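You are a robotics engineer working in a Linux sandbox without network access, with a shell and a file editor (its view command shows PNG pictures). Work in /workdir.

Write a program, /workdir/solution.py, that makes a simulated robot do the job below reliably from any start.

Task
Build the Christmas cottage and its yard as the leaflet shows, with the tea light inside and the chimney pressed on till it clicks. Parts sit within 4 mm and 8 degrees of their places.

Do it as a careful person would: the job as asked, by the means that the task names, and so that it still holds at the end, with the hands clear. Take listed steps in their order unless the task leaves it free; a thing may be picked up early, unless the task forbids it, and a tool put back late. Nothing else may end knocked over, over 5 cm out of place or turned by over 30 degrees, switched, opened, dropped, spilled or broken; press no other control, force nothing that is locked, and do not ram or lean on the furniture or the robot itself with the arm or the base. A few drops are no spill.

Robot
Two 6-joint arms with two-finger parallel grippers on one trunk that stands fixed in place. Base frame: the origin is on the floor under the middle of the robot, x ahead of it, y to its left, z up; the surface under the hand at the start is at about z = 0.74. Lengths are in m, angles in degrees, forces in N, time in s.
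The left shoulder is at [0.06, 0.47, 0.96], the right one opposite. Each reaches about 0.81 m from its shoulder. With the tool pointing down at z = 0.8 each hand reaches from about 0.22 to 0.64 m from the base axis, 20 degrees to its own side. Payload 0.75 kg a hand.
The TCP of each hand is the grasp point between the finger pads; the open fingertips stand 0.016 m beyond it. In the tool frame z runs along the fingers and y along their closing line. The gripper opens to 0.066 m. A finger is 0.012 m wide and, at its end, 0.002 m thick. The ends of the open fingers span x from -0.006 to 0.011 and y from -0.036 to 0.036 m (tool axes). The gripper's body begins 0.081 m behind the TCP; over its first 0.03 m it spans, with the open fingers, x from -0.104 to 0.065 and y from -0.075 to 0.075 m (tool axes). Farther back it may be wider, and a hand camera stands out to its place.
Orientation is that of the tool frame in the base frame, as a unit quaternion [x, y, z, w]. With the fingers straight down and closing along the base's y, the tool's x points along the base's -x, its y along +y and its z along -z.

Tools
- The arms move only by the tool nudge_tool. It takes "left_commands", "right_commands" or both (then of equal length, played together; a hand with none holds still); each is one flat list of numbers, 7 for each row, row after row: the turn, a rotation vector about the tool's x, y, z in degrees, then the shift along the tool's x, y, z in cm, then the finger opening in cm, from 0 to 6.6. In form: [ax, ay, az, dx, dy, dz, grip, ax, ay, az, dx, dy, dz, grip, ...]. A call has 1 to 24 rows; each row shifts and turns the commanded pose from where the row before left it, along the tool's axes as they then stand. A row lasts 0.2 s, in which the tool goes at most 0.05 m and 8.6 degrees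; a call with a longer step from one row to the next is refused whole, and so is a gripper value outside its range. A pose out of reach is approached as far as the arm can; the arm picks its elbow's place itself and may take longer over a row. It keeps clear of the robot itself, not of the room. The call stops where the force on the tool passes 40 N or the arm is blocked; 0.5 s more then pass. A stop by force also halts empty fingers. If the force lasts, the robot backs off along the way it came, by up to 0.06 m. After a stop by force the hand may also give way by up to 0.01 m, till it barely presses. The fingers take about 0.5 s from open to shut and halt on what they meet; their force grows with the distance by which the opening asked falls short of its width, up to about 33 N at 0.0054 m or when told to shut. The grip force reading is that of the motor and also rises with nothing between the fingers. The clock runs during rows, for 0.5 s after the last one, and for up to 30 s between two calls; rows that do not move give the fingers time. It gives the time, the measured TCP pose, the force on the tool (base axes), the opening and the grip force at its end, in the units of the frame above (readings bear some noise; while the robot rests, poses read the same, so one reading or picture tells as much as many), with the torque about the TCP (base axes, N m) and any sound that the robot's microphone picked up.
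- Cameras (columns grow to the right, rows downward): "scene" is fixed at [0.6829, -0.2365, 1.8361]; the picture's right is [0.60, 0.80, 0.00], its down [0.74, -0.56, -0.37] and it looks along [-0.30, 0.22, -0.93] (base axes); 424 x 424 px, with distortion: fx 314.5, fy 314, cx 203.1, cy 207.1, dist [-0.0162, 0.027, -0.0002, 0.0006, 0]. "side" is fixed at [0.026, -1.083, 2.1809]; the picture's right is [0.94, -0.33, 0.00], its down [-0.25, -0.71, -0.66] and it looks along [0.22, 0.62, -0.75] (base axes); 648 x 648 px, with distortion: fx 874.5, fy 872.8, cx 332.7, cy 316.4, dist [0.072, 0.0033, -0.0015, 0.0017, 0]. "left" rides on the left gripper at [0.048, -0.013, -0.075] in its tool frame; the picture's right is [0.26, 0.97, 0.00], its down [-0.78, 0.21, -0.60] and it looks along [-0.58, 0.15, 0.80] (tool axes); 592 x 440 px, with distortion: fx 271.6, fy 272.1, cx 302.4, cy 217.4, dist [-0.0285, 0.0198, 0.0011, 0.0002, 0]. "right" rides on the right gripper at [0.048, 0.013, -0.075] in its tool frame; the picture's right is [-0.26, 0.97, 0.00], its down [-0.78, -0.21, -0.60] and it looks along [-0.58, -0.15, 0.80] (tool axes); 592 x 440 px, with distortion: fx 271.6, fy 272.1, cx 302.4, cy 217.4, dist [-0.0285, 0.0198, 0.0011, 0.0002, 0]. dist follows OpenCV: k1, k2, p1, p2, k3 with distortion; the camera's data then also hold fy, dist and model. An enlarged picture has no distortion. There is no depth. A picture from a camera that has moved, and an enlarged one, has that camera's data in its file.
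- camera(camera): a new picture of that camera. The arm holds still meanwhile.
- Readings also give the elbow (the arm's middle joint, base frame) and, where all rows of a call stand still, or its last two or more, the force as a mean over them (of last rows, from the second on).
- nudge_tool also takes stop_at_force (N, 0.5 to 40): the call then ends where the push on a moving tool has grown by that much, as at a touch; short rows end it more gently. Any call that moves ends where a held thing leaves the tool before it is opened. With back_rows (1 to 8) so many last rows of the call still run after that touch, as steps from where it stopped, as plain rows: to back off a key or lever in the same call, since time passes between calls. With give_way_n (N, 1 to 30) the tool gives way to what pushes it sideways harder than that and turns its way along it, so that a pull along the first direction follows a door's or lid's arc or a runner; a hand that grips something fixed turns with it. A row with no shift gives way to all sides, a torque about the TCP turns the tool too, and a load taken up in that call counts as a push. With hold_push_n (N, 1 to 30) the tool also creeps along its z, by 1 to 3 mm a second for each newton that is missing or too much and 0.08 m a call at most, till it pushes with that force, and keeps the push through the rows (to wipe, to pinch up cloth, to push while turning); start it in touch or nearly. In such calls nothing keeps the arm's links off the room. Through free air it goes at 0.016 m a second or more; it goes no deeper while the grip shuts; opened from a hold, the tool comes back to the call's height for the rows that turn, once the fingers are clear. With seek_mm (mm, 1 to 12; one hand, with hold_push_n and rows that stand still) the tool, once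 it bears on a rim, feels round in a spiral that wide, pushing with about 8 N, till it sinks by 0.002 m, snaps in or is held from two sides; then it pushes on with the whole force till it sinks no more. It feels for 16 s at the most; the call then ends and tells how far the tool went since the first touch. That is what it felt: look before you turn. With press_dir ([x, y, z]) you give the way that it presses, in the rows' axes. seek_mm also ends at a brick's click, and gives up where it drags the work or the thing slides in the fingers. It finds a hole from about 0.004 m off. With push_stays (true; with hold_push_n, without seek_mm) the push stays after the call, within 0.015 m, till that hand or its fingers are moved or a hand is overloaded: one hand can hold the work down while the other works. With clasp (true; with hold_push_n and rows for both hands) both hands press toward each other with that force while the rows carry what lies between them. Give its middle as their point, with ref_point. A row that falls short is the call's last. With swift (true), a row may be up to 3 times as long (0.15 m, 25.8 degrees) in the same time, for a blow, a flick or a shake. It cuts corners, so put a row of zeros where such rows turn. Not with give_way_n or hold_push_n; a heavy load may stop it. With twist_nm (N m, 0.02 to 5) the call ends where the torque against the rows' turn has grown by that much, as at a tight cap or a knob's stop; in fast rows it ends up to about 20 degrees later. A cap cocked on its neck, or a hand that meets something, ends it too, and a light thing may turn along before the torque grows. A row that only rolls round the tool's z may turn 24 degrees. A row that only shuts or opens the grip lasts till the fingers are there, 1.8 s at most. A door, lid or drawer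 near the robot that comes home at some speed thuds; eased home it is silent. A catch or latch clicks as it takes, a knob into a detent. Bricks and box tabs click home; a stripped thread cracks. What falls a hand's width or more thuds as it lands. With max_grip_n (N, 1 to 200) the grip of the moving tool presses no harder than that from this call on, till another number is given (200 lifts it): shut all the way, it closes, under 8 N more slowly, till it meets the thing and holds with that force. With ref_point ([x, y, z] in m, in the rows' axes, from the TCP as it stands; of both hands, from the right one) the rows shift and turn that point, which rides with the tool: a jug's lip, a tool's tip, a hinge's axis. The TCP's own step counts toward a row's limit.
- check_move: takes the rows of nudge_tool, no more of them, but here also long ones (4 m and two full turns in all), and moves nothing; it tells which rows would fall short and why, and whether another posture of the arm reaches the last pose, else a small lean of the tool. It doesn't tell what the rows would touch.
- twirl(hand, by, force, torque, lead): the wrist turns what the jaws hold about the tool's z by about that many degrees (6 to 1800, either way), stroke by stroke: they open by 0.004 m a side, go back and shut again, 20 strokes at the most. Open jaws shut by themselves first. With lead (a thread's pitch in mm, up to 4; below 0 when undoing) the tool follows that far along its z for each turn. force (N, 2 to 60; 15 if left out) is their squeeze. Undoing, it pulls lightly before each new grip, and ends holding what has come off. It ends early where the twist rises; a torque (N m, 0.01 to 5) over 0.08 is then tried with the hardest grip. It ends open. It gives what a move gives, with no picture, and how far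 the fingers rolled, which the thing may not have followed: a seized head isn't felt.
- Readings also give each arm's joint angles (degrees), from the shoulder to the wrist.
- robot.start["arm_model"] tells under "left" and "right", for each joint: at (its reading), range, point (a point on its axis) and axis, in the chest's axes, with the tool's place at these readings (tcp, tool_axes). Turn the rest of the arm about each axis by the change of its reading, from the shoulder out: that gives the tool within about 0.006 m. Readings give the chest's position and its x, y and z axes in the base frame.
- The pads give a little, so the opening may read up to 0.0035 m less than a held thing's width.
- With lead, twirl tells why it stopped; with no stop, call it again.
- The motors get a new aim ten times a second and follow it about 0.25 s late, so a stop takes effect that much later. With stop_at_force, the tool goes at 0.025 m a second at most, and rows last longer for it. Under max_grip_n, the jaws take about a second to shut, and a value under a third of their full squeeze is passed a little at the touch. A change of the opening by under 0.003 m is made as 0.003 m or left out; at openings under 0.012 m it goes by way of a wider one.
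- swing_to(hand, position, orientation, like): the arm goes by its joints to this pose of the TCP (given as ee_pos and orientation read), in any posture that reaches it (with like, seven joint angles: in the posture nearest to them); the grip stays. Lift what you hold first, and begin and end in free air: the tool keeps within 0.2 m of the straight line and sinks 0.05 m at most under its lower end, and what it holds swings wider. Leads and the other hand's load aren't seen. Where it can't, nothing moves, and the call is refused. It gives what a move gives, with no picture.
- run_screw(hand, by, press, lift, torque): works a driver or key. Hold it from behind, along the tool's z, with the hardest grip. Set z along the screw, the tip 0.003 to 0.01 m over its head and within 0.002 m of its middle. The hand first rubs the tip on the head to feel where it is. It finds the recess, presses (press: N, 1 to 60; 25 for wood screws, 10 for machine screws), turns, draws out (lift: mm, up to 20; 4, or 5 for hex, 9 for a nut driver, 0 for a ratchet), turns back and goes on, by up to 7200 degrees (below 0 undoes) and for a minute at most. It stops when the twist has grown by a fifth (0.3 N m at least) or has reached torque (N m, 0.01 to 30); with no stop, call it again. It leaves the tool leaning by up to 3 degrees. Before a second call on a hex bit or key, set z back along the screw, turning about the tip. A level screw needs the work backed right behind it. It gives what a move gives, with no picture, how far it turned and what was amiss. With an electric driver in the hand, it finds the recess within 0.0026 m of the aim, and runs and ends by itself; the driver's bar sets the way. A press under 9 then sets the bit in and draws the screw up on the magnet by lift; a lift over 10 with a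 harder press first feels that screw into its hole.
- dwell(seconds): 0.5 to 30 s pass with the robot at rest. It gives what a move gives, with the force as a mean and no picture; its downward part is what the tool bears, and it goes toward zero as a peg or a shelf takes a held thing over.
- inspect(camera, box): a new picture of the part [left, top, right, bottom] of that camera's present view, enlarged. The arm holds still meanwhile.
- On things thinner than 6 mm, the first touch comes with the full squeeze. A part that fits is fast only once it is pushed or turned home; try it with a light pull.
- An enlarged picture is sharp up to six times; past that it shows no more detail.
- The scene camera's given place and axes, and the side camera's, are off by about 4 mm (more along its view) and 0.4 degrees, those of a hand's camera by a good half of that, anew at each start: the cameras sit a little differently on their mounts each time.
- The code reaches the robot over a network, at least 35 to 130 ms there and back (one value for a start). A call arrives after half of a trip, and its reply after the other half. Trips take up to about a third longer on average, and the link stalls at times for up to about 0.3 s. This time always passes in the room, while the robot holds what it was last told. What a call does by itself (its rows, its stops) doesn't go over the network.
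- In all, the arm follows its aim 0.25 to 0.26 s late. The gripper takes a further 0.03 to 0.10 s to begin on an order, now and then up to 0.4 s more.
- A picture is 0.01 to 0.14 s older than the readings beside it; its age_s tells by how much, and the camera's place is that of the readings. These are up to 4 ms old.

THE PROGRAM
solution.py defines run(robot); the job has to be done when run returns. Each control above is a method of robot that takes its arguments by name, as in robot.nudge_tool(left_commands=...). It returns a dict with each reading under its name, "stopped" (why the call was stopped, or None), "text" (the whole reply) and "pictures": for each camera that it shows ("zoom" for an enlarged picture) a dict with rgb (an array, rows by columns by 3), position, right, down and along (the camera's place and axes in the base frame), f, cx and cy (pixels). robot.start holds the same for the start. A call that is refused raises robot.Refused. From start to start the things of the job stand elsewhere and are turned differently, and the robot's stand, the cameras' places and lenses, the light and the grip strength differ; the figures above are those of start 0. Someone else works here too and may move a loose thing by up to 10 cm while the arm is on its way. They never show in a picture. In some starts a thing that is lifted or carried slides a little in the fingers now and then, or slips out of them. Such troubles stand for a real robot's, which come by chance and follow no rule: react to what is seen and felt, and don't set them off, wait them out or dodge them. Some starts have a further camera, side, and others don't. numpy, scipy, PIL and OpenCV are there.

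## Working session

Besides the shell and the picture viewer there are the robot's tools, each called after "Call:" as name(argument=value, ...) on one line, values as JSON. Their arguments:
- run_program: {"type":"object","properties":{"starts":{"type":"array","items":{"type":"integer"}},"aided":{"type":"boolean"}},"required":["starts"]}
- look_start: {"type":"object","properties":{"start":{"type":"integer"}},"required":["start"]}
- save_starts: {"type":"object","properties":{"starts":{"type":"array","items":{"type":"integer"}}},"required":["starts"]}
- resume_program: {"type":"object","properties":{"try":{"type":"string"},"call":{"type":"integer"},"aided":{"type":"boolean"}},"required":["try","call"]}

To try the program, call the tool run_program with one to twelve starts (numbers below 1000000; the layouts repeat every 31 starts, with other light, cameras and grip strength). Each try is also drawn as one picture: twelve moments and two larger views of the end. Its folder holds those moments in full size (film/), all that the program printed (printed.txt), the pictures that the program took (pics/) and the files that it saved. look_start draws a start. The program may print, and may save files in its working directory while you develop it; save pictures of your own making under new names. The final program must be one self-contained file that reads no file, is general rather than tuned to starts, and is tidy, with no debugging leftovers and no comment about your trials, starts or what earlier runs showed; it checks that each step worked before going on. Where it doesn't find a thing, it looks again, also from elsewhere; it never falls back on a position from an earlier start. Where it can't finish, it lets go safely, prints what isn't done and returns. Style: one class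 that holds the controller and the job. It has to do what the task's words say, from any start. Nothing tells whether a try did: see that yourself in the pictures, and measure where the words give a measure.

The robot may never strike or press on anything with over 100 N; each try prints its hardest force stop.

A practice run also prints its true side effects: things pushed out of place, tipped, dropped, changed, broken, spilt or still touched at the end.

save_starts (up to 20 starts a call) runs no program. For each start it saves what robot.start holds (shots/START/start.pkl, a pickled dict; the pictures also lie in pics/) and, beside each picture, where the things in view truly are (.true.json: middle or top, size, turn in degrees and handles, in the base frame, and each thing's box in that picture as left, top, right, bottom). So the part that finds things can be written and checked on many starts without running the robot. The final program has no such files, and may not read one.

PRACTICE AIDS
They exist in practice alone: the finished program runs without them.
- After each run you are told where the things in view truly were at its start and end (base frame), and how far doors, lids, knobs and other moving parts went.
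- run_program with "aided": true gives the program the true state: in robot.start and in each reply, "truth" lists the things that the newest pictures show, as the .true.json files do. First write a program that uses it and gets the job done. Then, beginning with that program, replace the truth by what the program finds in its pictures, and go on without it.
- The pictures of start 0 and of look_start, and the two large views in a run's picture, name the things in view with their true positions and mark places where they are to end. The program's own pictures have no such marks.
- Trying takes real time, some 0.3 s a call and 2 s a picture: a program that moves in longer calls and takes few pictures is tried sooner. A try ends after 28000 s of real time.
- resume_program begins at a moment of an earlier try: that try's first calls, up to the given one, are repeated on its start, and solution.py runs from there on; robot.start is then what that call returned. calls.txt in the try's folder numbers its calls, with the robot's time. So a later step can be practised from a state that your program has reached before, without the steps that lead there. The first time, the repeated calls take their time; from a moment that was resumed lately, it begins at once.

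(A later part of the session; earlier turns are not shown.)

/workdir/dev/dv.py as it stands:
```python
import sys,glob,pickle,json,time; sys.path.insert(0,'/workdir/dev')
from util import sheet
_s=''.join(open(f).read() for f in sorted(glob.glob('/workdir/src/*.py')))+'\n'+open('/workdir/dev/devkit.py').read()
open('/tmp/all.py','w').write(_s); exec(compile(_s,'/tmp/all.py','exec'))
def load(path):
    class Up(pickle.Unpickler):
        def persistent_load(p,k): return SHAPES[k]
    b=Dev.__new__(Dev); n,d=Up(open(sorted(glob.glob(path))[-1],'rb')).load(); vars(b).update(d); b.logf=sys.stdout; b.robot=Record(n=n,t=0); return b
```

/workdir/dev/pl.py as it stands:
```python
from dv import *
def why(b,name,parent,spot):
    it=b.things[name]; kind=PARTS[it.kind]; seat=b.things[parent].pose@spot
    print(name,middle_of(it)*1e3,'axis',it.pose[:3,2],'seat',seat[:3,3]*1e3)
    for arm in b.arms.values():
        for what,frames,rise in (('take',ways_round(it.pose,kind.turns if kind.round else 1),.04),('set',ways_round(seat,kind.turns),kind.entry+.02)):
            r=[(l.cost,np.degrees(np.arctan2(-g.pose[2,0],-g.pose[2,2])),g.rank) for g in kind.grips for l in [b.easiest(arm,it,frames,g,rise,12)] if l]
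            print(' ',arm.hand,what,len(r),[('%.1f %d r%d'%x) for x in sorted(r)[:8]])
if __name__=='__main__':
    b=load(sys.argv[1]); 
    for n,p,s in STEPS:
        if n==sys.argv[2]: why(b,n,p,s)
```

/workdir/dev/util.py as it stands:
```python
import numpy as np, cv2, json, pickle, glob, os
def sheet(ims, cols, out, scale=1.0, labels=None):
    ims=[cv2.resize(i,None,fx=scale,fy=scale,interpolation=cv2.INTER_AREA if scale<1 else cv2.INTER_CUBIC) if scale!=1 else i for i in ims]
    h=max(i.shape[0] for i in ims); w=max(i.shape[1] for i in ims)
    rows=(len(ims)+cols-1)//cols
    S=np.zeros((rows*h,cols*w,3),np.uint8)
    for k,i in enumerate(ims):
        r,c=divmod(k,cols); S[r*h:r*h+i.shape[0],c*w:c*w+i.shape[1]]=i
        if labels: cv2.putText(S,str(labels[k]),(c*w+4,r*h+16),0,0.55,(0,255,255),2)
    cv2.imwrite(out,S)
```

Call:
run_program(starts=[0,2,3,6,7,10,12,14], aided=true)

```text
start 0: the program ran to its end; ended at 1618 s after 956 calls; force stops 2, the hardest at 41 N; side effects: cottage snowman is still touched; picture: runs/025_start0/film.png
truly, at the start (base frame, m): snowy yard base middle [0.517, 0.042, 0.752], turned 83.0 degrees; grooved corner post middle [0.345, 0.439, 0.785], turned -78.0 degrees; grooved corner post middle [0.359, 0.375, 0.785], turned -78.0 degrees; grooved corner post middle [0.372, 0.31, 0.785], turned -78.0 degrees; grooved corner post middle [0.386, 0.246, 0.785], turned -78.0 degrees; door wall middle [0.411, 0.417, 0.793], turned -78.0 degrees; window wall middle [0.438, 0.29, 0.793], turned -78.0 degrees; gable wall middle [0.466, 0.449, 0.812], turned -78.0 degrees; gable wall middle [0.539, 0.465, 0.812], turned -78.0 degrees; battery tea light middle [0.337, -0.191, 0.776], turned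 23.0 degrees; cottage roof middle [0.572, 0.305, 0.794], turned 96.0 degrees; picket fence middle [0.353, -0.359, 0.77], turned -94.0 degrees; picket fence middle [0.408, -0.362, 0.77], turned -94.0 degrees; green brush tree middle [0.564, -0.208, 0.804], turned -94.0 degrees; pink brush tree middle [0.621, -0.221, 0.78], turned 84.0 degrees; red brush tree middle [0.328, -0.433, 0.788], turned 95.0 degrees
truly, at the end (base frame, m): snowy yard base middle [0.371, 0.043, 0.752], turned 84.0 degrees; grooved corner post middle [0.294, -0.001, 0.787], turned -7.0 degrees; grooved corner post middle [0.306, 0.104, 0.787], turned -97.0 degrees; grooved corner post middle [0.379, 0.096, 0.787], turned 174.0 degrees; door wall middle [0.374, 0.044, 0.795], turned -97.0 degrees; gable wall middle [0.343, 0.1, 0.814], turned 173.0 degrees; gable wall middle [0.331, -0.005, 0.814], turned 174.0 degrees; battery tea light middle [0.337, 0.048, 0.778], turned 149.0 degrees; cottage roof middle [0.337, 0.048, 0.859], turned -97.0 degrees; picket fence middle [0.353, -0.359, 0.77], turned -94.0 degrees; picket fence middle [0.408, -0.363, 0.77], turned -94.0 degrees; green brush tree middle [0.298, -0.052, 0.806], turned 46.0 degrees; pink brush tree middle [0.38, -0.058, 0.788], turned -112.0 degrees; red brush tree middle [0.311, -0.49, 0.754], turned -119.0 degrees; little lamp post middle [0.469, -0.202, 0.794], turned -94.0 degrees; wooden snowman middle [0.467, -0.528, 0.796], turned -145.0 degrees
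EXC

start 2: the program ran to its end; ended at 1774 s after 1090 calls; force stops 0; side effects: none; picture: runs/025_start2/film.png
truly, at the start (base frame, m): snowy yard base middle [0.502, 0.036, 0.752], turned -98.0 degrees; grooved corner post middle [0.371, 0.456, 0.785], turned -92.0 degrees; grooved corner post middle [0.369, 0.39, 0.785], turned -92.0 degrees; grooved corner post middle [0.366, 0.324, 0.785], turned -92.0 degrees; grooved corner post middle [0.363, 0.258, 0.785], turned -92.0 degrees; door wall middle [0.43, 0.419, 0.793], turned -92.0 degrees; window wall middle [0.424, 0.289, 0.793], turned -92.0 degrees; gable wall middle [0.491, 0.436, 0.812], turned -92.0 degrees; gable wall middle [0.566, 0.433, 0.812], turned -92.0 degrees; battery tea light middle [0.387, -0.227, 0.776], turned -94.0 degrees; cottage roof middle [0.572, 0.292, 0.794], turned -13.0 degrees; picket fence middle [0.332, -0.347, 0.77], turned -93.0 degrees; picket fence middle [0.387, -0.351, 0.77], turned -93.0 degrees; green brush tree middle [0.541, -0.194, 0.804], turned -93.0 degrees; pink brush tree middle [0.383, -0.439, 0.78], turned -83.0 degrees; red brush tree middle [0.593, -0.293, 0.788], turned 102.0 degrees
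truly, at the end (base frame, m): snowy yard base middle [0.366, 0.041, 0.752], turned -99.0 degrees; grooved corner post middle [0.445, 0.082, 0.787], turned 171.0 degrees; grooved corner post middle [0.428, -0.022, 0.787], turned 81.0 degrees; grooved corner post middle [0.355, -0.01, 0.787], turned -9.0 degrees; grooved corner post middle [0.372, 0.094, 0.787], turned -99.0 degrees; door wall middle [0.364, 0.042, 0.795], turned 81.0 degrees; window wall middle [0.437, 0.031, 0.795], turned 81.0 degrees; gable wall middle [0.391, -0.017, 0.814], turned -9.0 degrees; battery tea light middle [0.4, 0.036, 0.778], turned 14.0 degrees; cottage roof middle [0.4, 0.036, 0.859], turned -99.0 degrees; picket fence middle [0.272, -0.002, 0.772], turned 81.0 degrees; picket fence middle [0.29, 0.112, 0.772], turned -99.0 degrees; green brush tree middle [0.443, 0.133, 0.806], turned 120.0 degrees; pink brush tree middle [0.362, 0.143, 0.788], turned 107.0 degrees; red brush tree middle [0.404, -0.069, 0.796], turned 109.0 degrees; little lamp post middle [0.324, 0.084, 0.796], turned 126.0 degrees

start 3: the program ran to its end; ended at 6115 s after 3236 calls; force stops 0; side effects: cottage lamp is still touched; picture: runs/025_start3/film.png
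truly, at the start (base frame, m): snowy yard base middle [0.431, 0.007, 0.752], turned -174.0 degrees; grooved corner post middle [0.369, 0.397, 0.785], turned -86.0 degrees; grooved corner post middle [0.374, 0.331, 0.785], turned -86.0 degrees; grooved corner post middle [0.379, 0.266, 0.785], turned -86.0 degrees; grooved corner post middle [0.384, 0.2, 0.785], turned -86.0 degrees; door wall middle [0.431, 0.367, 0.793], turned -86.0 degrees; window wall middle [0.441, 0.237, 0.793], turned -86.0 degrees; gable wall middle [0.49, 0.391, 0.812], turned -86.0 degrees; gable wall middle [0.564, 0.397, 0.812], turned -86.0 degrees; battery tea light middle [0.311, -0.218, 0.765], turned 53.0 degrees; cottage roof middle [0.559, 0.243, 0.794], turned 148.0 degrees; picket fence middle [0.365, -0.365, 0.77], turned -90.0 degrees; picket fence middle [0.42, -0.365, 0.77], turned -90.0 degrees; green brush tree middle [0.565, -0.2, 0.804], turned -90.0 degrees; pink brush tree middle [0.7, -0.335, 0.753], turned 89.0 degrees; red brush tree middle [0.577, -0.437, 0.788], turned -56.0 degrees
truly, at the end (base frame, m): snowy yard base middle [0.398, 0.044, 0.752], turned -175.0 degrees; grooved corner post middle [0.457, -0.023, 0.788], turned 95.0 degrees; grooved corner post middle [0.351, -0.032, 0.787], turned 5.0 degrees; grooved corner post middle [0.345, 0.041, 0.787], turned -85.0 degrees; grooved corner post middle [0.451, 0.05, 0.788], turned -175.0 degrees; door wall middle [0.397, 0.046, 0.795], turned -175.0 degrees; window wall middle [0.403, -0.028, 0.795], turned 5.0 degrees; gable wall middle [0.348, 0.005, 0.814], turned 95.0 degrees; gable wall middle [0.455, 0.013, 0.814], turned 95.0 degrees; battery tea light middle [0.4, 0.009, 0.778], turned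 -147.0 degrees; cottage roof middle [0.402, 0.009, 0.859], turned -175.0 degrees; picket fence middle [0.365, -0.365, 0.77], turned -90.0 degrees; picket fence middle [0.42, -0.365, 0.77], turned -90.0 degrees; green brush tree middle [0.506, -0.009, 0.806], turned 31.0 degrees; pink brush tree middle [0.495, 0.072, 0.788], turned 69.0 degrees; red brush tree middle [0.3, -0.02, 0.796], turned -180.0 degrees
EXC

start 6: the program ran to its end; ended at 1252 s after 761 calls; force stops 0; side effects: none; picture: runs/025_start6/film.png
truly, at the start (base frame, m): snowy yard base middle [0.508, -0.007, 0.752], turned 13.0 degrees; grooved corner post middle [0.395, 0.451, 0.785], turned -108.0 degrees; grooved corner post middle [0.374, 0.388, 0.785], turned -108.0 degrees; grooved corner post middle [0.354, 0.325, 0.785], turned -108.0 degrees; grooved corner post middle [0.333, 0.263, 0.785], turned -108.0 degrees; door wall middle [0.441, 0.399, 0.793], turned -108.0 degrees; window wall middle [0.4, 0.275, 0.793], turned -108.0 degrees; gable wall middle [0.504, 0.399, 0.812], turned -108.0 degrees; gable wall middle [0.575, 0.376, 0.812], turned -108.0 degrees; battery tea light middle [0.508, -0.377, 0.776], turned -93.0 degrees; cottage roof middle [0.5, 0.217, 0.794], turned -4.0 degrees; picket fence middle [0.401, -0.386, 0.77], turned -84.0 degrees; picket fence middle [0.456, -0.38, 0.77], turned -84.0 degrees; green brush tree middle [0.584, -0.201, 0.804], turned -84.0 degrees; pink brush tree middle [0.592, -0.286, 0.786], turned -84.0 degrees; red brush tree middle [0.608, -0.439, 0.788], turned 41.0 degrees
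truly, at the end (base frame, m): snowy yard base middle [0.397, 0.018, 0.752], turned 14.0 degrees; grooved corner post middle [0.328, 0.074, 0.787], turned -75.0 degrees; grooved corner post middle [0.431, 0.101, 0.787], turned -166.0 degrees; grooved corner post middle [0.449, 0.029, 0.787], turned 104.0 degrees; grooved corner post middle [0.346, 0.003, 0.787], turned 13.0 degrees; door wall middle [0.397, 0.016, 0.795], turned -165.0 degrees; window wall middle [0.38, 0.088, 0.795], turned 15.0 degrees; gable wall middle [0.44, 0.064, 0.814], turned -76.0 degrees; gable wall middle [0.337, 0.038, 0.814], turned -76.0 degrees; battery tea light middle [0.389, 0.053, 0.778], turned 3.0 degrees; cottage roof middle [0.389, 0.051, 0.859], turned 14.0 degrees; picket fence middle [0.474, -0.051, 0.772], turned -166.0 degrees; picket fence middle [0.363, -0.079, 0.772], turned -166.0 degrees; green brush tree middle [0.282, 0.053, 0.806], turned -130.0 degrees; pink brush tree middle [0.305, -0.026, 0.788], turned -81.0 degrees; red brush tree middle [0.484, 0.097, 0.796], turned 48.0 degrees

start 7: the program ran to its end; ended at 3284 s after 1910 calls; force stops 2, the hardest at 45 N; side effects: none; picture: runs/025_start7/film.png
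truly, at the start (base frame, m): snowy yard base middle [0.52, 0.02, 0.752], turned -95.0 degrees; grooved corner post middle [0.371, 0.464, 0.785], turned -98.0 degrees; grooved corner post middle [0.362, 0.398, 0.785], turned -98.0 degrees; grooved corner post middle [0.353, 0.333, 0.785], turned -98.0 degrees; grooved corner post middle [0.344, 0.268, 0.785], turned -98.0 degrees; door wall middle [0.426, 0.421, 0.793], turned -98.0 degrees; window wall middle [0.408, 0.292, 0.793], turned -98.0 degrees; gable wall middle [0.488, 0.433, 0.812], turned -98.0 degrees; gable wall middle [0.563, 0.422, 0.812], turned -98.0 degrees; battery tea light middle [0.357, -0.242, 0.776], turned 57.0 degrees; cottage roof middle [0.568, 0.266, 0.794], turned -17.0 degrees; picket fence middle [0.337, -0.365, 0.77], turned -96.0 degrees; picket fence middle [0.392, -0.37, 0.77], turned -96.0 degrees; green brush tree middle [0.612, -0.201, 0.798], turned -121.0 degrees; pink brush tree middle [0.544, -0.305, 0.786], turned -96.0 degrees; red brush tree middle [0.536, -0.389, 0.794], turned -96.0 degrees
truly, at the end (base frame, m): snowy yard base middle [0.37, 0.042, 0.752], turned -94.0 degrees; grooved corner post middle [0.446, 0.09, 0.787], turned 177.0 degrees; grooved corner post middle [0.439, -0.015, 0.787], turned 86.0 degrees; grooved corner post middle [0.365, -0.011, 0.787], turned -4.0 degrees; grooved corner post middle [0.372, 0.095, 0.787], turned -94.0 degrees; door wall middle [0.369, 0.042, 0.795], turned -94.0 degrees; window wall middle [0.443, 0.037, 0.795], turned 86.0 degrees; gable wall middle [0.401, -0.013, 0.814], turned 176.0 degrees; gable wall middle [0.409, 0.093, 0.814], turned 177.0 degrees; battery tea light middle [0.406, 0.04, 0.778],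 turned 59.0 degrees; cottage roof middle [0.405, 0.039, 0.859], turned -94.0 degrees; picket fence middle [0.281, -0.009, 0.772], turned 86.0 degrees; picket fence middle [0.288, 0.106, 0.772], turned 86.0 degrees; green brush tree middle [0.439, 0.141, 0.806], turned 139.0 degrees; pink brush tree middle [0.321, 0.106, 0.773], turned 0.0 degrees; red brush tree middle [0.444, -0.507, 0.754], turned 20.0 degrees

start 10: the program ran to its end; ended at 1413 s after 881 calls; force stops 8, the hardest at 54 N; side effects: cottage light broken; picture: runs/025_start10/film.png
truly, at the start (base frame, m): snowy yard base middle [0.457, -0.024, 0.752], turned -1.0 degrees; grooved corner post middle [0.356, 0.45, 0.785], turned -93.0 degrees; grooved corner post middle [0.353, 0.384, 0.785], turned -93.0 degrees; grooved corner post middle [0.349, 0.318, 0.785], turned -93.0 degrees; grooved corner post middle [0.346, 0.252, 0.785], turned -93.0 degrees; door wall middle [0.415, 0.411, 0.793], turned -93.0 degrees; window wall middle [0.407, 0.282, 0.793], turned -93.0 degrees; gable wall middle [0.475, 0.428, 0.812], turned -93.0 degrees; gable wall middle [0.55, 0.424, 0.812], turned -93.0 degrees; battery tea light middle [0.634, -0.295, 0.759], turned -93.0 degrees; cottage roof middle [0.536, 0.268, 0.794], turned -137.0 degrees; picket fence middle [0.354, -0.361, 0.77], turned -91.0 degrees; picket fence middle [0.409, -0.362, 0.77], turned -91.0 degrees; green brush tree middle [0.612, -0.2, 0.798], turned 145.0 degrees; pink brush tree middle [0.496, -0.513, 0.753], turned 177.0 degrees; red brush tree middle [0.554, -0.368, 0.794], turned -91.0 degrees
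truly, at the end (base frame, m): snowy yard base middle [0.379, 0.044, 0.752], turned -1.0 degrees; grooved corner post middle [0.326, 0.116, 0.787], turned -91.0 degrees; grooved corner post middle [0.432, 0.115, 0.787], turned 179.0 degrees; grooved corner post middle [0.432, 0.041, 0.787], turned 90.0 degrees; grooved corner post middle [0.326, 0.042, 0.787], turned -1.0 degrees; door wall middle [0.378, 0.041, 0.795], turned 179.0 degrees; window wall middle [0.378, 0.115, 0.795], turned -1.0 degrees; gable wall middle [0.432, 0.079, 0.814], turned 90.0 degrees; gable wall middle [0.326, 0.08, 0.814], turned -90.0 degrees; battery tea light middle [0.379, 0.078, 0.778], turned -30.0 degrees; cottage roof middle [0.379, 0.079, 0.859], turned 179.0 degrees; picket fence middle [0.436, -0.042, 0.772], turned 179.0 degrees; picket fence middle [0.32, -0.042, 0.772], turned 0.0 degrees; green brush tree middle [0.276, 0.107, 0.806], turned 111.0 degrees; pink brush tree middle [0.496, -0.513, 0.753], turned 177.0 degrees; red brush tree middle [0.482, 0.098, 0.796], turned -133.0 degrees

start 12: the program ran to its end; ended at 1625 s after 931 calls; force stops 0; side effects: none; picture: runs/025_start12/film.png
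truly, at the start (base frame, m): snowy yard base middle [0.548, 0.099, 0.752], turned -95.0 degrees; grooved corner post middle [0.396, 0.493, 0.785], turned -91.0 degrees; grooved corner post middle [0.395, 0.427, 0.785], turned -91.0 degrees; grooved corner post middle [0.395, 0.361, 0.785], turned -91.0 degrees; grooved corner post middle [0.394, 0.295, 0.785], turned -91.0 degrees; door wall middle [0.456, 0.458, 0.793], turned -91.0 degrees; window wall middle [0.454, 0.328, 0.793], turned -91.0 degrees; gable wall middle [0.516, 0.477, 0.812], turned -91.0 degrees; gable wall middle [0.591, 0.476, 0.812], turned -91.0 degrees; battery tea light middle [0.611, -0.206, 0.776], turned 141.0 degrees; cottage roof middle [0.564, 0.339, 0.794], turned -91.0 degrees; picket fence middle [0.398, -0.299, 0.77], turned -90.0 degrees; picket fence middle [0.453, -0.298, 0.77], turned -90.0 degrees; green brush tree middle [0.597, -0.132, 0.804], turned -90.0 degrees; pink brush tree middle [0.379, -0.456, 0.753], turned 30.0 degrees; red brush tree middle [0.741, -0.31, 0.754], turned 5.0 degrees
truly, at the end (base frame, m): snowy yard base middle [0.413, 0.07, 0.752], turned -97.0 degrees; grooved corner post middle [0.491, 0.114, 0.787], turned 173.0 degrees; grooved corner post middle [0.478, 0.009, 0.787], turned 83.0 degrees; grooved corner post middle [0.404, 0.017, 0.787], turned -5.0 degrees; grooved corner post middle [0.417, 0.123, 0.787], turned -97.0 degrees; door wall middle [0.41, 0.07, 0.795], turned -97.0 degrees; window wall middle [0.484, 0.06, 0.795], turned 83.0 degrees; gable wall middle [0.441, 0.013, 0.814], turned -7.0 degrees; gable wall middle [0.454, 0.119, 0.814], turned 173.0 degrees; battery tea light middle [0.448, 0.066, 0.778], turned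 145.0 degrees; cottage roof middle [0.448, 0.066, 0.859], turned 83.0 degrees; picket fence middle [0.32, 0.023, 0.772], turned -97.0 degrees; picket fence middle [0.334, 0.138, 0.772], turned -97.0 degrees; green brush tree middle [0.487, 0.165, 0.806], turned -168.0 degrees; pink brush tree middle [0.405, 0.172, 0.788], turned 44.0 degrees; red brush tree middle [0.455, -0.039, 0.796], turned 110.0 degrees

start 14: the program ran to its end; ended at 1475 s after 797 calls; force stops 2, the hardest at 42 N; side effects: cottage snowman is still touched; picture: runs/025_start14/film.png
truly, at the start (base frame, m): snowy yard base middle [0.461, 0.028, 0.752], turned 87.0 degrees; grooved corner post middle [0.341, 0.414, 0.785], turned -90.0 degrees; grooved corner post middle [0.341, 0.348, 0.785], turned -90.0 degrees; grooved corner post middle [0.341, 0.282, 0.785], turned -90.0 degrees; grooved corner post middle [0.342, 0.216, 0.785], turned -90.0 degrees; door wall middle [0.401, 0.379, 0.793], turned -90.0 degrees; window wall middle [0.402, 0.249, 0.793], turned -90.0 degrees; gable wall middle [0.461, 0.399, 0.812], turned -90.0 degrees; gable wall middle [0.536, 0.4, 0.812], turned -90.0 degrees; battery tea light middle [0.308, -0.264, 0.765], turned -43.0 degrees; cottage roof middle [0.512, 0.263, 0.794], turned -90.0 degrees; picket fence middle [0.357, -0.351, 0.77], turned -94.0 degrees; picket fence middle [0.412, -0.355, 0.77], turned -94.0 degrees; green brush tree middle [0.526, -0.108, 0.782], turned -109.0 degrees; pink brush tree middle [0.688, -0.32, 0.753], turned -91.0 degrees; red brush tree middle [0.593, -0.438, 0.788], turned 12.0 degrees
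truly, at the end (base frame, m): snowy yard base middle [0.37, 0.04, 0.752], turned 86.0 degrees; grooved corner post middle [0.295, -0.009, 0.787], turned -4.0 degrees; grooved corner post middle [0.301, 0.097, 0.787], turned -94.0 degrees; grooved corner post middle [0.375, 0.093, 0.787], turned 177.0 degrees; grooved corner post middle [0.369, -0.014, 0.787], turned 86.0 degrees; door wall middle [0.372, 0.039, 0.795], turned 87.0 degrees; window wall middle [0.298, 0.044, 0.795], turned -93.0 degrees; gable wall middle [0.338, 0.095, 0.814], turned 177.0 degrees; gable wall middle [0.332, -0.011, 0.814], turned 177.0 degrees; battery tea light middle [0.336, 0.042, 0.778], turned -119.0 degrees; cottage roof middle [0.335, 0.043, 0.859], turned -93.0 degrees; picket fence middle [0.357, -0.352, 0.77], turned -94.0 degrees; picket fence middle [0.412, -0.356, 0.77], turned -94.0 degrees; green brush tree middle [0.302, -0.059, 0.806], turned 0.0 degrees; pink brush tree middle [0.384, -0.062, 0.788], turned -20.0 degrees; red brush tree middle [0.322, 0.146, 0.796], turned -37.0 degrees
EXC
```

```bash
cd /workdir; dev/sm 25 | cut -c1-1500
```

```text
0: pre:0 post1:8 post2:1 post3:2 post4:2 tealight:1 gable1:1 gable2:1 windowwall:3 doorwall:1 roof:1 chimney:1 @527[<heard: snap>] greentree:7 pinktree:14H @654[<stopped in row 1 (right hand): the held >; X slipped out of fingers] redtree:0 @845[fingers missed X*4; GAVE UP] snowman:0 @913[ASIDE snowman; <stopped in row 6 (right hand): the force>; <stopped in row 7 (right hand): the force>; X ?; ASIDE snowman; noplan; ASIDE snowman; noplan; ASIDE snowman; noplan*2; ASIDE snowman; noplan; ASIDE snowman; noplan; ASIDE snowman; noplan; ASIDE snowman; noplan*2; ASIDE snowman; noplan; ASIDE snowman; noplan; ASIDE snowman;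 noplan; ASIDE snowman; noplan*2; ASIDE snowman; noplan; ASIDE snowman; noplan; ASIDE snowman; noplan; ASIDE snowman; noplan*2; GAVE UP; ASIDE snowman; noplan; ASIDE snowman; noplan; ASIDE snowman; noplan; ASIDE snowman; noplan; EXC <run_path>.Trouble: no grip takes the snowman to its place*2]
2: pre:0 @0[<stopped in row 11 (left hand): the held >] post1:1 post2:2 post3:1 post4:4 tealight:1 gable1:5 gable2:1 windowwall:1 doorwall:2 roof:2 chimney:1H @547[<heard: snap>] greentree:15 pinktree:4 redtree:4 snowman:1 lamp:1 fence1:6H fence2:1
3: pre:0 post1:1 post2:3 post3:15 post4:1 tealight:1 gable1:2 gable2:1 windowwall:1 doorwall:2 roof:1 chimney:1 @579[<heard: snap>] greentree:1 pinktree:1H @667[<heard: thud, thud, stopped in row 1 (lef>; X slipped out of fingers] redtree:1 snowman:1 lamp:220 @835[ASIDE lamp; X doesn't get into a useful grip; ASIDE lamp; X doesn't get into a useful grip; ASIDE lamp; X doesn't get into a useful grip; ASIDE lamp; X doesn't get into a useful grip*2; ASIDE lamp; X doesn't get into a useful grip; ASIDE lamp; X doesn't get into a useful grip; ASIDE lamp; X doesn't get into a useful grip; ASIDE lamp; X doesn't get into a useful grip*2; ASIDE lamp; X doesn't get into a useful grip; ASIDE lamp; X doesn't get into a useful grip; ASIDE lamp; X doesn't get into a useful grip; ASIDE lamp; X doesn't go in*2; ASIDE lamp; X doesn't go in; ASIDE lamp; X doesn't go in; ASIDE lamp; X doesn't go in; ASIDE lamp; X doesn't go in*2; GAVE UP; ASIDE lamp; X doesn't go in; ASIDE lamp; X doesn't go in; ASIDE lamp; X doesn't go in; ASIDE lamp; X doesn't go in; EXC <run_path>.Trouble: the lamp doesn't go in*2]
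6: pre:0 post1:1 post2:2 post3:1 post4:2 tealight:1 gable1:1 gable2:1 windowwall:1 doorwall:1 roof:1 chimney:1 @457[<heard: snap>] greentree:1 pinktree:1 redtree:1H snowman:1 lamp:1 fence1:1 fence2:1
7: pre:0 @0[<stopped in row 10 (left hand): the held >; <stopped in row 11 (left hand): the held >] post1:1 post2:1 post3:2 post4:4 tealight:1 @250[X sits badly in fingers] gable1:1 gable2:1 windowwall:1 doorwall:1 roof:1 chimney:0 @500[ASIDE chimney; noplan; ASIDE chimney; noplan; ASIDE chimney; noplan; ASIDE chimney; noplan*2; ASIDE chimney; noplan; ASIDE chimney; noplan; ASIDE chimney; noplan; ASIDE chimney; noplan*2; ASIDE chimney; noplan; ASIDE chimney; noplan; ASIDE chimney; noplan; ASIDE chimney; noplan*2; ASIDE chimney; noplan; ASIDE chimney; noplan; ASIDE chimney; noplan; ASIDE chimney; noplan*2; GAVE UP] greentree:2 pinktree:15 @556[<stopped in row 6 (right hand): the held >; X slipped out of fingers; <stopped in row 6 (right hand): the held >; X slipped out of fingers; <stopped in row 6 (right hand): the held >; X slipped out of fingers; <stopped in row 6 (right hand): the held >; X slipped out of fingers; GAVE UP] redtree:71HHHH @752[X doesn't go in; base ?; X doesn't go in*2; GAVE UP; ASIDE red tree; X doesn't get into a useful grip; ASIDE red tree; <stopped in row 7 (right hand): the force>*2; X ?; ASIDE red tree; X ?; ASIDE red tree] snowman:1 lamp:4 fence1:16H @1643[X ?*2] fence2:4
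10: pre:0 post1:5 post2:1 post3:2 post4:2 tealight:1H gable1:1 gable2:2 windowwall:1 doorwall:1 roof:1 chimney:1 @515[<heard: snap>] greentree:1 pinktree:0 @604[<stopped in row 4 (right hand): the force>; <stopped in row 2 (right hand): the force>; fingers missed X; <stopped in row 4 (right hand): the force>; <stopped in row 2 (right hand): the force>; fingers missed X; <stopped in row 4 (right hand): the force>; <stopped in row 2 (right hand): the force>; fingers missed X; <stopped in row 4 (right hand): the force>; <stopped in row 2 (right hand): the force>; fingers missed X; GAVE UP] redtree:1H snowman:1 lamp:1 fence1:2 fence2:3
12: pre:0 @0[<stopped in row 9 (left hand): the held t>] post1:7 post2:4 post3:1 post4:1 tealight:1 gable1:1 gable2:1 windowwall:1 doorwall:1 roof:1 chimney:1H @513[<heard: snap>] greentree:2 pinktree:1H redtree:1H snowman:1 lamp:1 fence1:2H fence2:1
14: pre:0 post1:2 post2:1 post3:1 post4:3 tealight:1 gable1:1 gable2:2 windowwall:1 doorwall:1 roof:1 chimney:0 @478[ASIDE chimney; noplan; ASIDE chimney; noplan; ASIDE chimney; noplan; ASIDE chimney; noplan*2; ASIDE chimney; noplan; ASIDE chimney; noplan; ASIDE chimney; noplan; ASIDE chimney; noplan*2; ASIDE chimney; noplan; ASIDE chimney; noplan; ASIDE chimney; noplan; ASIDE chimney; noplan*2; ASIDE chimney; noplan; ASIDE chimney; noplan; ASIDE chimney; noplan; ASIDE chimney; noplan*2; GAVE UP] greentree:3H @478[fingers missed X] pinktree:3H redtree:1H snowman:0HHH @703[ASIDE snowman; <stopped in row 6 (right hand): the force>; <stopped in row 7 (right hand): the force>; X ?; ASIDE snowman; noplan; ASIDE snowman; noplan; ASIDE snowman; noplan*2; ASIDE snowman; noplan; ASIDE snowman; noplan; ASIDE snowman; noplan; ASIDE snowman; noplan*2; ASIDE snowman; noplan; ASIDE snowman; noplan; ASIDE snowman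; noplan; ASIDE snowman; noplan*2; ASIDE snowman; noplan; ASIDE snowman; noplan; ASIDE snowman; noplan; ASIDE snowman; noplan*2; GAVE UP; ASIDE snowman; noplan; ASIDE snowman; noplan; ASIDE snowman; noplan; ASIDE snowman; noplan; EXC <run_path>.Trouble: no grip takes the snowman to its place*2]
```

```bash
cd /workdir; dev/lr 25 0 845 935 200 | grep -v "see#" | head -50
```

```text
[845 1298s] RESULT pink tree [ 0.18 -0.88  0.11 -0.7  -0.19  0.02]
[845 1298s] ===== red tree 1743s real
[845 1298s] PLAN red tree 19.8s start right 45/r3 0.42 end left 45/r2 0.29 meet 45/r2 0.4 = 7.8
[845 1298s] PLAN red tree 19.6s start right 45/r3 0.42 end left 45/r2 0.29 meet 45/r2 0.4 = 7.8
[854 1343s] closed red tree 33.30 22.00 [-0.31 -0.   -0.66  0.   -0.12 -0.  ]
[855 1344s] TROUBLE the fingers missed the red tree
[865 1361s] PIN#205 red tree True [ 325.77 -435.42  788.85] tilt 0 0.68/2.18/0.83 0.43/1.32/0.43 0.39/1.08/0.86 0.41/1.08/0.50 0.27/0.86/0.40 0.35/2.18/0.84
[865 1361s] PLAN red tree 19.5s start right 45/r3 0.49 end left 45/r2 0.29 meet 45/r2 0.4 = 7.9
[865 1361s] PLAN red tree 19.2s start right 45/r3 0.49 end left 45/r2 0.29 meet 45/r2 0.4 = 7.9
[874 1408s] closed red tree 34.00 22.00 [ 0.61  0.    0.32 -0.    0.17 -0.  ]
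[875 1410s] TROUBLE the fingers missed the red tree
[885 1426s] PIN#209 red tree True [ 326.68 -435.75  788.92] tilt 0 0.65/2.15/0.88 0.42/1.31/0.44 0.40/1.19/0.46 0.21/0.62/0.40 0.16/0.48/0.33 0.35/2.15/0.84
[885 1426s] PLAN red tree 18.4s start right 45/r3 0.38 end left 45/r2 0.29 meet 45/r2 0.4 = 7.8
[885 1426s] PLAN red tree 19.0s start right 45/r3 0.38 end left 45/r2 0.29 meet 45/r2 0.4 = 7.8
[894 1473s] closed red tree 34.00 22.00 [ 0.79  0.    0.85 -0.   -0.21  0.  ]
[895 1475s] TROUBLE the fingers missed the red tree
[904 1487s] PIN#213 red tree True [ 327.46 -435.35  788.78] tilt 0 0.73/2.30/0.83 0.54/1.49/0.74 0.30/0.95/0.43 0.21/0.53/0.39 0.17/0.46/0.35 0.35/2.30/0.83
[904 1487s] PLAN red tree 18.3s start right 45/r3 0.42 end left 45/r2 0.29 meet 45/r2 0.4 = 7.8
[904 1487s] PLAN red tree 18.5s start right 45/r3 0.42 end left 45/r2 0.29 meet 45/r2 0.4 = 7.8
[911 1527s] closed red tree 33.30 22.00 [-0.09 -0.    0.41 -0.    0.07 -0.  ]
[912 1529s] TROUBLE the fingers missed the red tree
[913 1531s] GAVE UP red tree the fingers missed the red tree
[913 1531s] ===== snowman 2099s real
[913 1531s] PLAN snowman 8.1s none
[913 1531s] PLAN snowman 8.2s none
[913 1531s] ASIDE snowman
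[913 1531s] PLAN snowman 1.7s start right 29/r0 0.13 end right 29/r0 0.63  = 0.8
[922 1561s] closed snowman 21.10 23.00 [ 0.73  0.    0.1  -0.    0.15  0.  ]
[924 1563s] PLAN snowman 0.0s start right 30/r0 0.00 end right 30/r0 0.55  = 0.6
[930 1579s]   reply ['stopped in row 6 (right hand): the force on the tool passed its limit at 40 N (the readings are from after the stop); the commanded pose is now the measured one'] [0.3, 1.2, 0.0]
[931 1580s]   reply ['stopped in row 7 (right hand): the force on the tool passed its limit at 41 N (the readings are from after the stop); the commanded pose is now the measured one'] [-0.2, 0.7, -0.
[935 1584s] TROUBLE the snowman is not where it was expected
```

View /workdir/runs/025_start0/film.png

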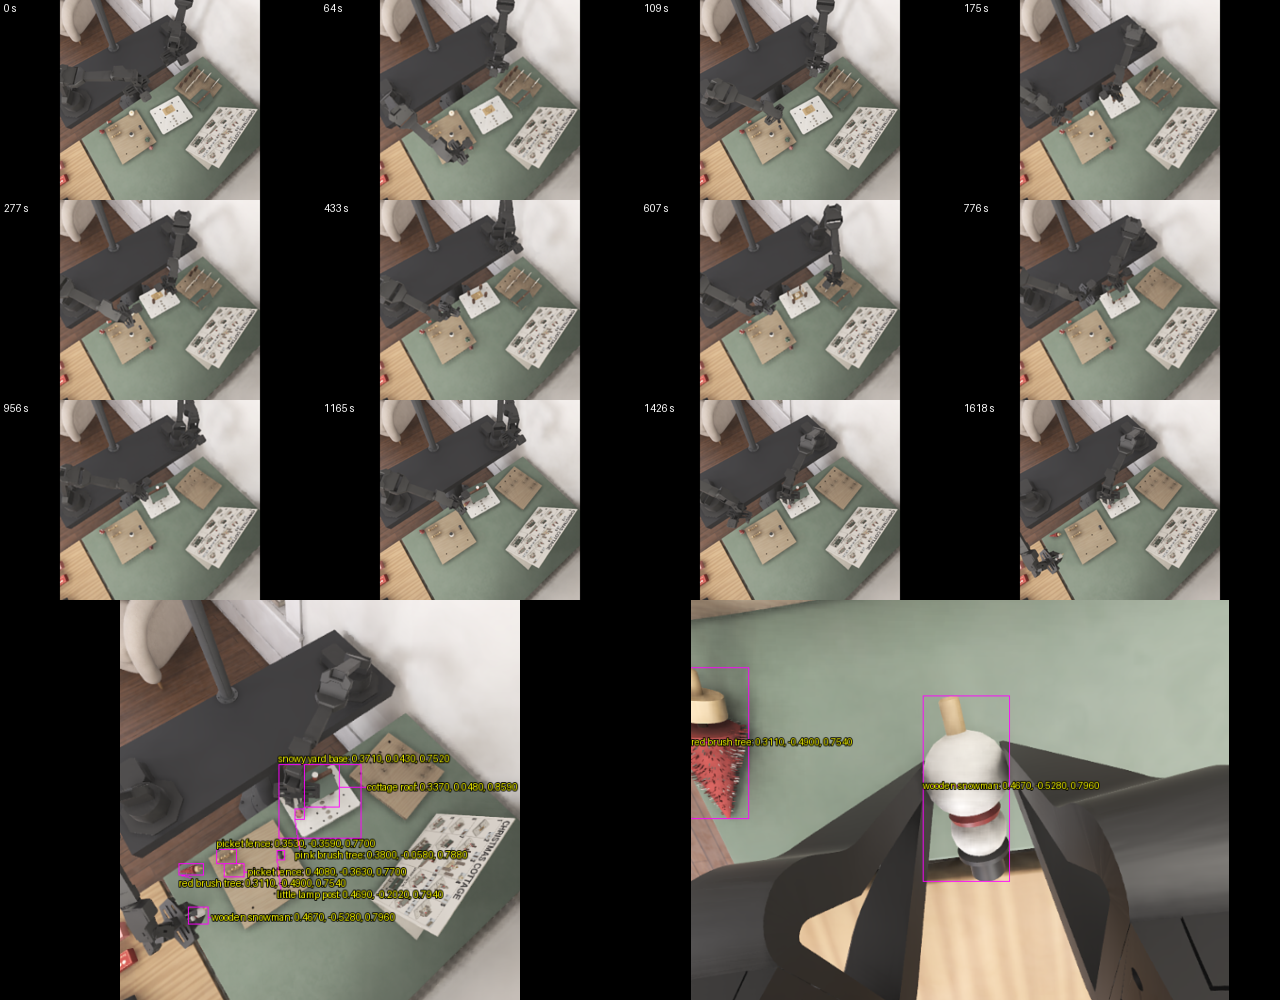

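```bash
cd /workdir/dev; export OMP_NUM_THREADS=1 OPENBLAS_NUM_THREADS=1; for a in "0 cp_failred snowman" "3 cp_snowman lamp" "7 cp_roof chimney" "14 cp_roof chimney" "14 cp_redtree snowman"; do set -- $a; echo "== $1"; python pl.py "../runs/025_start$1/$2*" $3 | cut -c1-220; done; cd ..; dev/lr 25 3 835 900 200 | grep -v "see#" | grep -v "hover\|touch\|press\|lower" | head -20; grep -h "closed.*tree" runs/025*/log.txt | awk '{print $4,$6,$7}' | sort | tr '\n' ';'
```

```text
== 0
snowman [ 466.28 -279.32  782.37] axis [0.03 0.   1.  ] seat [416.19 129.22 760.08]
  left take 0 []
  left set 18 ['0.1 20 r0', '0.1 -20 r0', '0.1 -29 r0', '0.1 29 r0', '0.2 -29 r1', '0.3 -45 r0', '0.3 45 r0', '0.3 29 r1']
  right take 19 ['0.0 0 r0', '0.0 -10 r0', '0.0 10 r0', '0.0 0 r1', '0.1 -20 r0', '0.1 20 r0', '0.1 10 r1', '0.1 -10 r1']
  right set 0 []
== 3
lamp [ 472.41 -204.23  794.55] axis [-0.  0.  1.] seat [432.26  90.39 760.02]
  left take 0 []
  left set 13 ['0.0 10 r0', '0.1 -20 r0', '0.1 20 r0', '0.1 -10 r0', '0.1 -29 r0', '0.1 29 r0', '0.2 0 r0', '0.3 -45 r0']
  right take 14 ['0.0 0 r0', '0.0 -10 r0', '0.0 10 r0', '0.1 -20 r0', '0.1 20 r0', '0.1 -29 r0', '0.1 29 r0', '0.3 -45 r0']
  right set 0 []
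== 7
chimney [ 309.16 -439.35  748.9 ] axis [0.99 0.09 0.08] seat [408.46  39.7  882.41]
  left take 0 []
  left set 43 ['0.0 -10 r0', '0.0 10 r0', '0.0 10 r1', '0.0 10 r2', '0.0 -10 r1', '0.0 -10 r2', '0.1 -20 r0', '0.1 20 r0']
  right take 0 []
  right set 34 ['0.1 -29 r0', '0.1 29 r0', '0.1 -29 r1', '0.1 29 r1', '0.1 29 r2', '0.1 -29 r2', '0.2 -20 r2', '0.2 -20 r1']
== 14
chimney [ 586.77 -206.29  768.03] axis [ 0.5  -0.86  0.09] seat [339.76  40.59 883.01]
  left take 0 []
  left set 43 ['0.0 0 r0', '0.0 0 r1', '0.0 0 r2', '0.0 10 r0', '0.0 -10 r0', '0.0 10 r1', '0.0 10 r2', '0.0 -10 r1']
  right take 0 []
  right set 38 ['0.1 -20 r0', '0.1 20 r0', '0.1 20 r1', '0.1 20 r2', '0.1 -20 r1', '0.1 -20 r2', '0.1 29 r0', '0.1 -29 r0']
== 14
snowman [ 479.67 -269.32  782.62] axis [0.02 0.   1.  ] seat [414.61 129.06 760.13]
  left take 0 []
  left set 18 ['0.1 20 r0', '0.1 29 r0', '0.1 -29 r0', '0.2 -20 r0', '0.2 10 r0', '0.2 -29 r1', '0.3 45 r0', '0.3 -45 r0']
  right take 18 ['0.0 0 r0', '0.0 -10 r0', '0.0 10 r0', '0.0 0 r1', '0.0 10 r1', '0.1 -20 r0', '0.1 20 r0', '0.1 -10 r1']
  right set 0 []
[835 1367s] RESULT snowman [-0.23  0.42  0.8   0.6   0.13 -0.2 ]
[835 1367s] ===== lamp 1796s real
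[835 1367s] PLAN lamp 7.8s none
[835 1367s] ASIDE lamp
[835 1367s] PLAN lamp 20.2s none
[835 1367s] PLAN lamp 20.9s none
[835 1367s] PLAN lamp 10.4s start right 10/r0 0.02 end left 75/r1 0.14 meet 75/r1 0.0 = 5.5
[843 1414s] closed lamp 15.70 19.00 [ 0.34  0.   -0.58 -0.    0.16 -0.  ]
[845 1417s] PLAN lamp 6.1s start right 10/r0 0.00 end right 10/r0 0.02 STOP [ 567. -205.  758.] = 8.1
[860 1439s] RESULT lamp [ 0.2   0.02  0.57 -0.01 -0.08 -0.04]
[860 1439s] PLAN lamp 21.2s none
[860 1439s] PLAN lamp 21.4s none
[860 1439s] PLAN lamp 8.4s start right 10/r0 0.02 end left 75/r1 0.14 meet 75/r1 0.0 = 5.5
[869 1478s] closed lamp 17.30 19.00 [0.95 0.   1.94 0.   0.16 0.  ]
[871 1481s] PLAN lamp 6.7s start right 10/r0 0.00 end right 10/r0 0.02 STOP [ 472. -204.  758.] = 8.1
[886 1503s] RESULT lamp [-0.37  0.04  0.51  0.   -0.13  0.08]
[886 1503s] PLAN lamp 19.7s none
[886 1503s] PLAN lamp 20.0s none
[886 1503s] PLAN lamp 10.4s start right 10/r0 0.01 end left 75/r1 0.14 meet 75/r1 0.0 = 5.5
[893 1543s] closed lamp 15.90 19.00 [-0.96  0.    0.55  0.   -0.22 -0.  ]
green 14.60 15.00;green 20.40 22.00;green 23.20 25.00;green 23.20 35.00;green 23.50 25.00;green 23.60 25.00;green 24.00 25.00;green 24.10 25.00;green 24.10 25.00;green 24.10 25.00;green 24.20 25.00;green 24.40 25.00;green 25.00 25.00;pink 0.00 32.00;pink 0.00 32.00;pink 0.00 32.00;pink 0.00 32.00;pink 11.60 14.00;pink 11.60 14.00;pink 12.60 14.00;pink 20.40 22.00;pink 20.50 22.00;pink 20.50 22.00;pink 20.50 22.00;pink 23.10 25.00;pink 23.80 25.00;pink 24.40 25.00;pink 24.50 25.00;pink 24.80 25.00;pink 24.80 25.00;pink 25.40 25.00;pink 25.70 25.00;pink 25.90 25.00;pink 25.90 25.00;pink 26.20 25.00;pink 31.60 32.00;red 11.70 15.00;red 12.30 15.00;red 13.70 15.00;red 13.80 15.00;red 14.40 15.00;red 19.60 22.00;red 20.40 22.00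;red 20.50 22.00;red 20.70 22.00;red 23.50 25.00;red 23.80 25.00;red 24.30 25.00;red 33.30 22.00;red 33.30 22.00;red 33.80 34.00;red 34.00 22.00;red 34.00 22.00;red 34.00 34.00;red 34.00 34.00;red 34.00 34.00;red 34.40 34.00;red 34.60 34.00;red 34.70 34.00;red 34.80 34.00;red 35.00 34.00;red 35.00 34.00;red 35.20 34.00;red 35.50 34.00;red 35.50 34.00;
```

```bash
cd /workdir; grep -n "=====" runs/025_start10/log.txt | sed -n '5,6p'; dev/lr 25 10 225 330 210 | awk '/===== tea/,/===== gable 1/' | grep -v "see#" | head -30; dev/lr 25 10 604 630 250 | head -24
```

```text
140:[249 384s] ===== tea light 579s real
168:[300 465s] ===== gable 1 682s real
[249 384s] ===== tea light 579s real
[249 384s] PLAN tea light 4.1s start right 105/r1 1.33 end left 0/r0 0.42 meet 0/r0 0.7 = 7.6
[249 384s] PLAN tea light 4.3s start right 105/r1 1.33 end left 0/r0 0.42 meet 0/r0 0.7 = 7.6
[257 407s] closed tea light 35.60 38.00 [ 1.06 -0.    0.13  0.    0.09  0.  ]
[259 411s] PLAN tea light 3.6s start right 105/r1 0.00 end left 0/r0 0.05 meet 0/r0 1.9 = 7.1
[272 436s] closed tea light 34.40 38.00 [-0.16 -0.   -0.68 -0.   -0.19 -0.  ]
[278 441s] passed tea light
[278 441s] PLAN tea light 0.2s start left 0/r0 0.00 end left 0/r0 0.10  = 0.3
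[289 457s] hover [-0.1  -0.4   7.89  0.17  0.03 -0.04]
[290 458s] touch [-0.91 -0.46  3.15  0.25  0.26  0.08]
[291 460s] press [-0.52 -0.34  0.54  0.25  0.26  0.08]
[292 461s] lower -2.00 [ 0.7  -1.35  0.7  -0.31 -0.02 -0.27]
[294 461s] lowered [ 0.47 -1.54 -0.26 -0.68  0.62 -0.27]
[300 465s] RESULT tea light [ 0.15 -2.11  0.29 -1.67 -0.99 -0.97]
[300 465s] ===== gable 1 682s real
[604 919s]   see#169 r sur 2.2 base:118/119(0.6) rack:163/163(0.6) ~post1:49/102(0.6) ~post4:36/71(0.7) gree:152/195(0.8) 
[604 919s] RESULT green tree [ 0.1   0.1  -0.53  0.06 -0.01  0.18]
[604 919s] ===== pink tree 1252s real
[604 919s] PLAN pink tree 0.6s start right 45/r1 0.61 end right 45/r1 3.07  = 5.4
[604 919s] PLAN pink tree 0.5s start right 45/r1 0.61 end right 45/r1 3.07  = 5.4
[609 934s]   see#170 r sur 0.9 boar:133/133(0.6) pink:239/266(1.0) 
[611 937s]   reply ['stopped in row 4 (right hand): the force on the tool passed its limit at 40 N (the readings are from after the stop); the commanded pose is now the measured one'] [-2.0, 1.1, 1.7] [-1.5, 0.5, 5.6]
[613 940s]   reply ['stopped in row 2 (right hand): the force on the tool passed its limit at 48 N (the readings are from after the stop); the commanded pose is now the measured one'] [-2.7, 0.2, 1.6] [-1.7, 0.6, 3.8]
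[615 943s] closed pink tree 0.00 32.00 [-21.11  -0.    14.91   0.     1.03   0.  ]
[616 944s] TROUBLE the fingers missed the pink tree
[621 956s]   see#171 r sur 0.5 boar:71/71(0.4) 
[624 961s]   see#172 r sur 0.6 base:13/20(1.4) boar:79/79(0.9) 
[627 961s] PIN#173 pink tree True [ 500.51 -511.14  753.53] tilt 107 0.84/3.04/0.81 0.61/2.26/0.74 0.53/1.66/0.34 0.35/0.95/0.16 0.26/0.93/0.34 0.35/3.04/0.83
[627 961s] PLAN pink tree 0.6s start right 45/r1 0.58 end right 45/r1 3.17  = 5.5
[627 961s] PLAN pink tree 0.6s start right 45/r1 0.58 end right 45/r1 3.17  = 5.5
```

View /workdir/runs/025_start10/film.png

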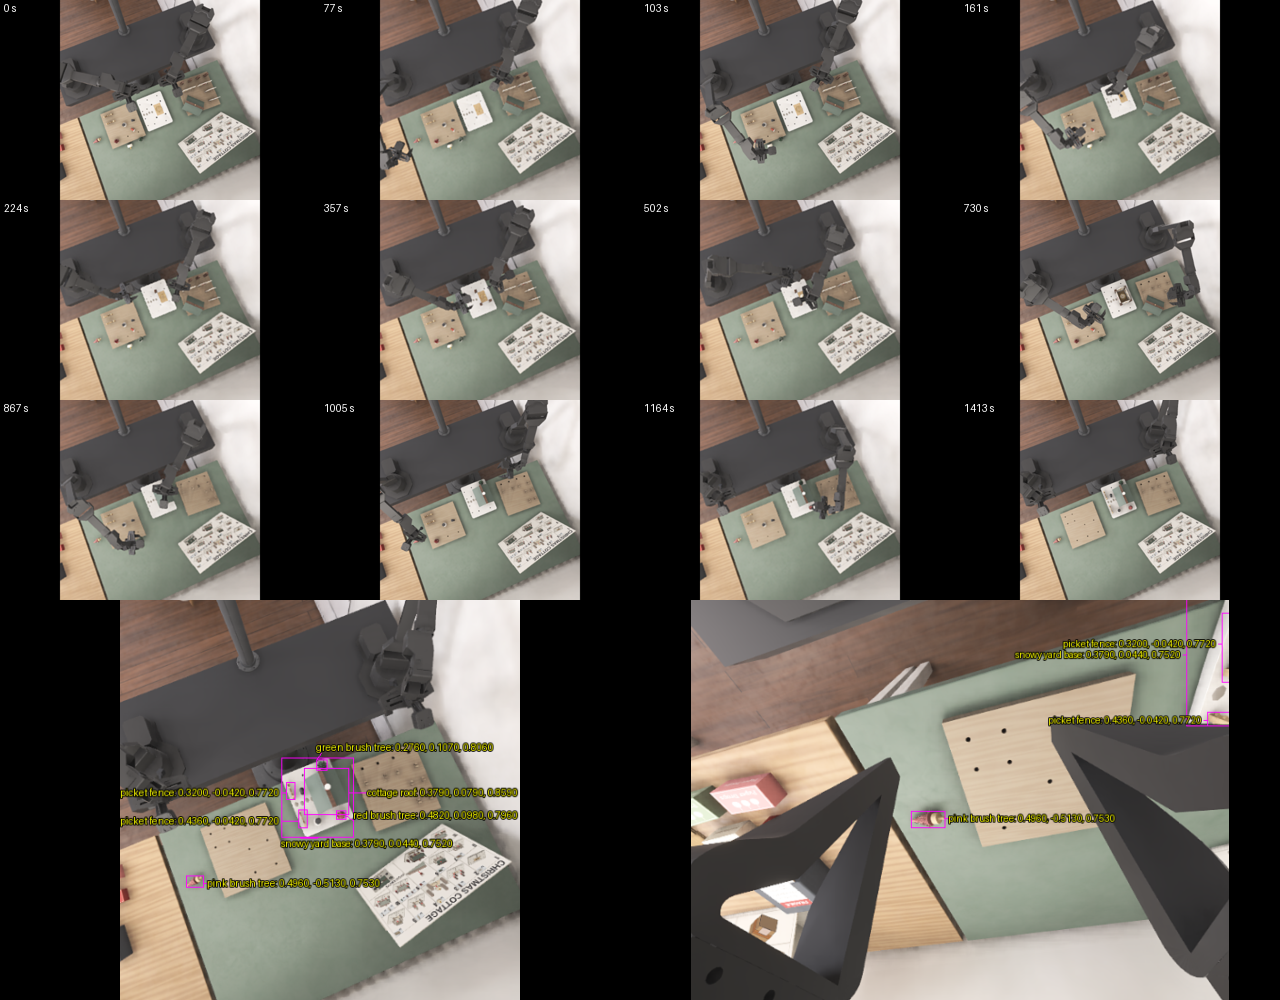

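```bash
cd /workdir; python - <<'E'
import json,glob,cv2,sys
sys.path.insert(0,'dev')
from util import *
d=json.load(open('shots/10/pics/000_scene.true.json')); print(d.keys(),[t['name'] for t in d['things']])
print(glob.glob('runs/025_start10/see/pin173*'))
ims=[cv2.imread(f) for f in ['runs/025_start10/see/170.jpg','runs/025_start10/see/171.jpg']]
sheet(ims,1,'v/a.png')
E
ls runs/025_start10/pics | head -8; ls shots/10/pics shots/0/pics
```

```text
dict_keys(['time_s', 'things']) ['snowy yard base', 'grooved corner post', 'grooved corner post', 'grooved corner post', 'grooved corner post', 'door wall', 'window wall', 'gable wall', 'gable wall', 'battery tea light', 'cottage roof', 'picket fence', 'picket fence', 'green brush tree', 'pink brush tree', 'red brush tree']
['runs/025_start10/see/pin173.jpg']
000_left.json
000_left.png
000_right.json
000_right.png
000_scene.json
000_scene.png
000_side.json
000_side.png
shots/0/pics:
000_left.json
000_left.png
000_left.true.json
000_right.json
000_right.png
000_right.true.json
000_scene.json
000_scene.png
000_scene.true.json
000_side.json
000_side.png
000_side.true.json

shots/10/pics:
000_left.json
000_left.png
000_left.true.json
000_right.json
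000_right.png
000_right.true.json
000_scene.json
000_scene.png
000_scene.true.json
000_side.json
000_side.png
000_side.true.json
```

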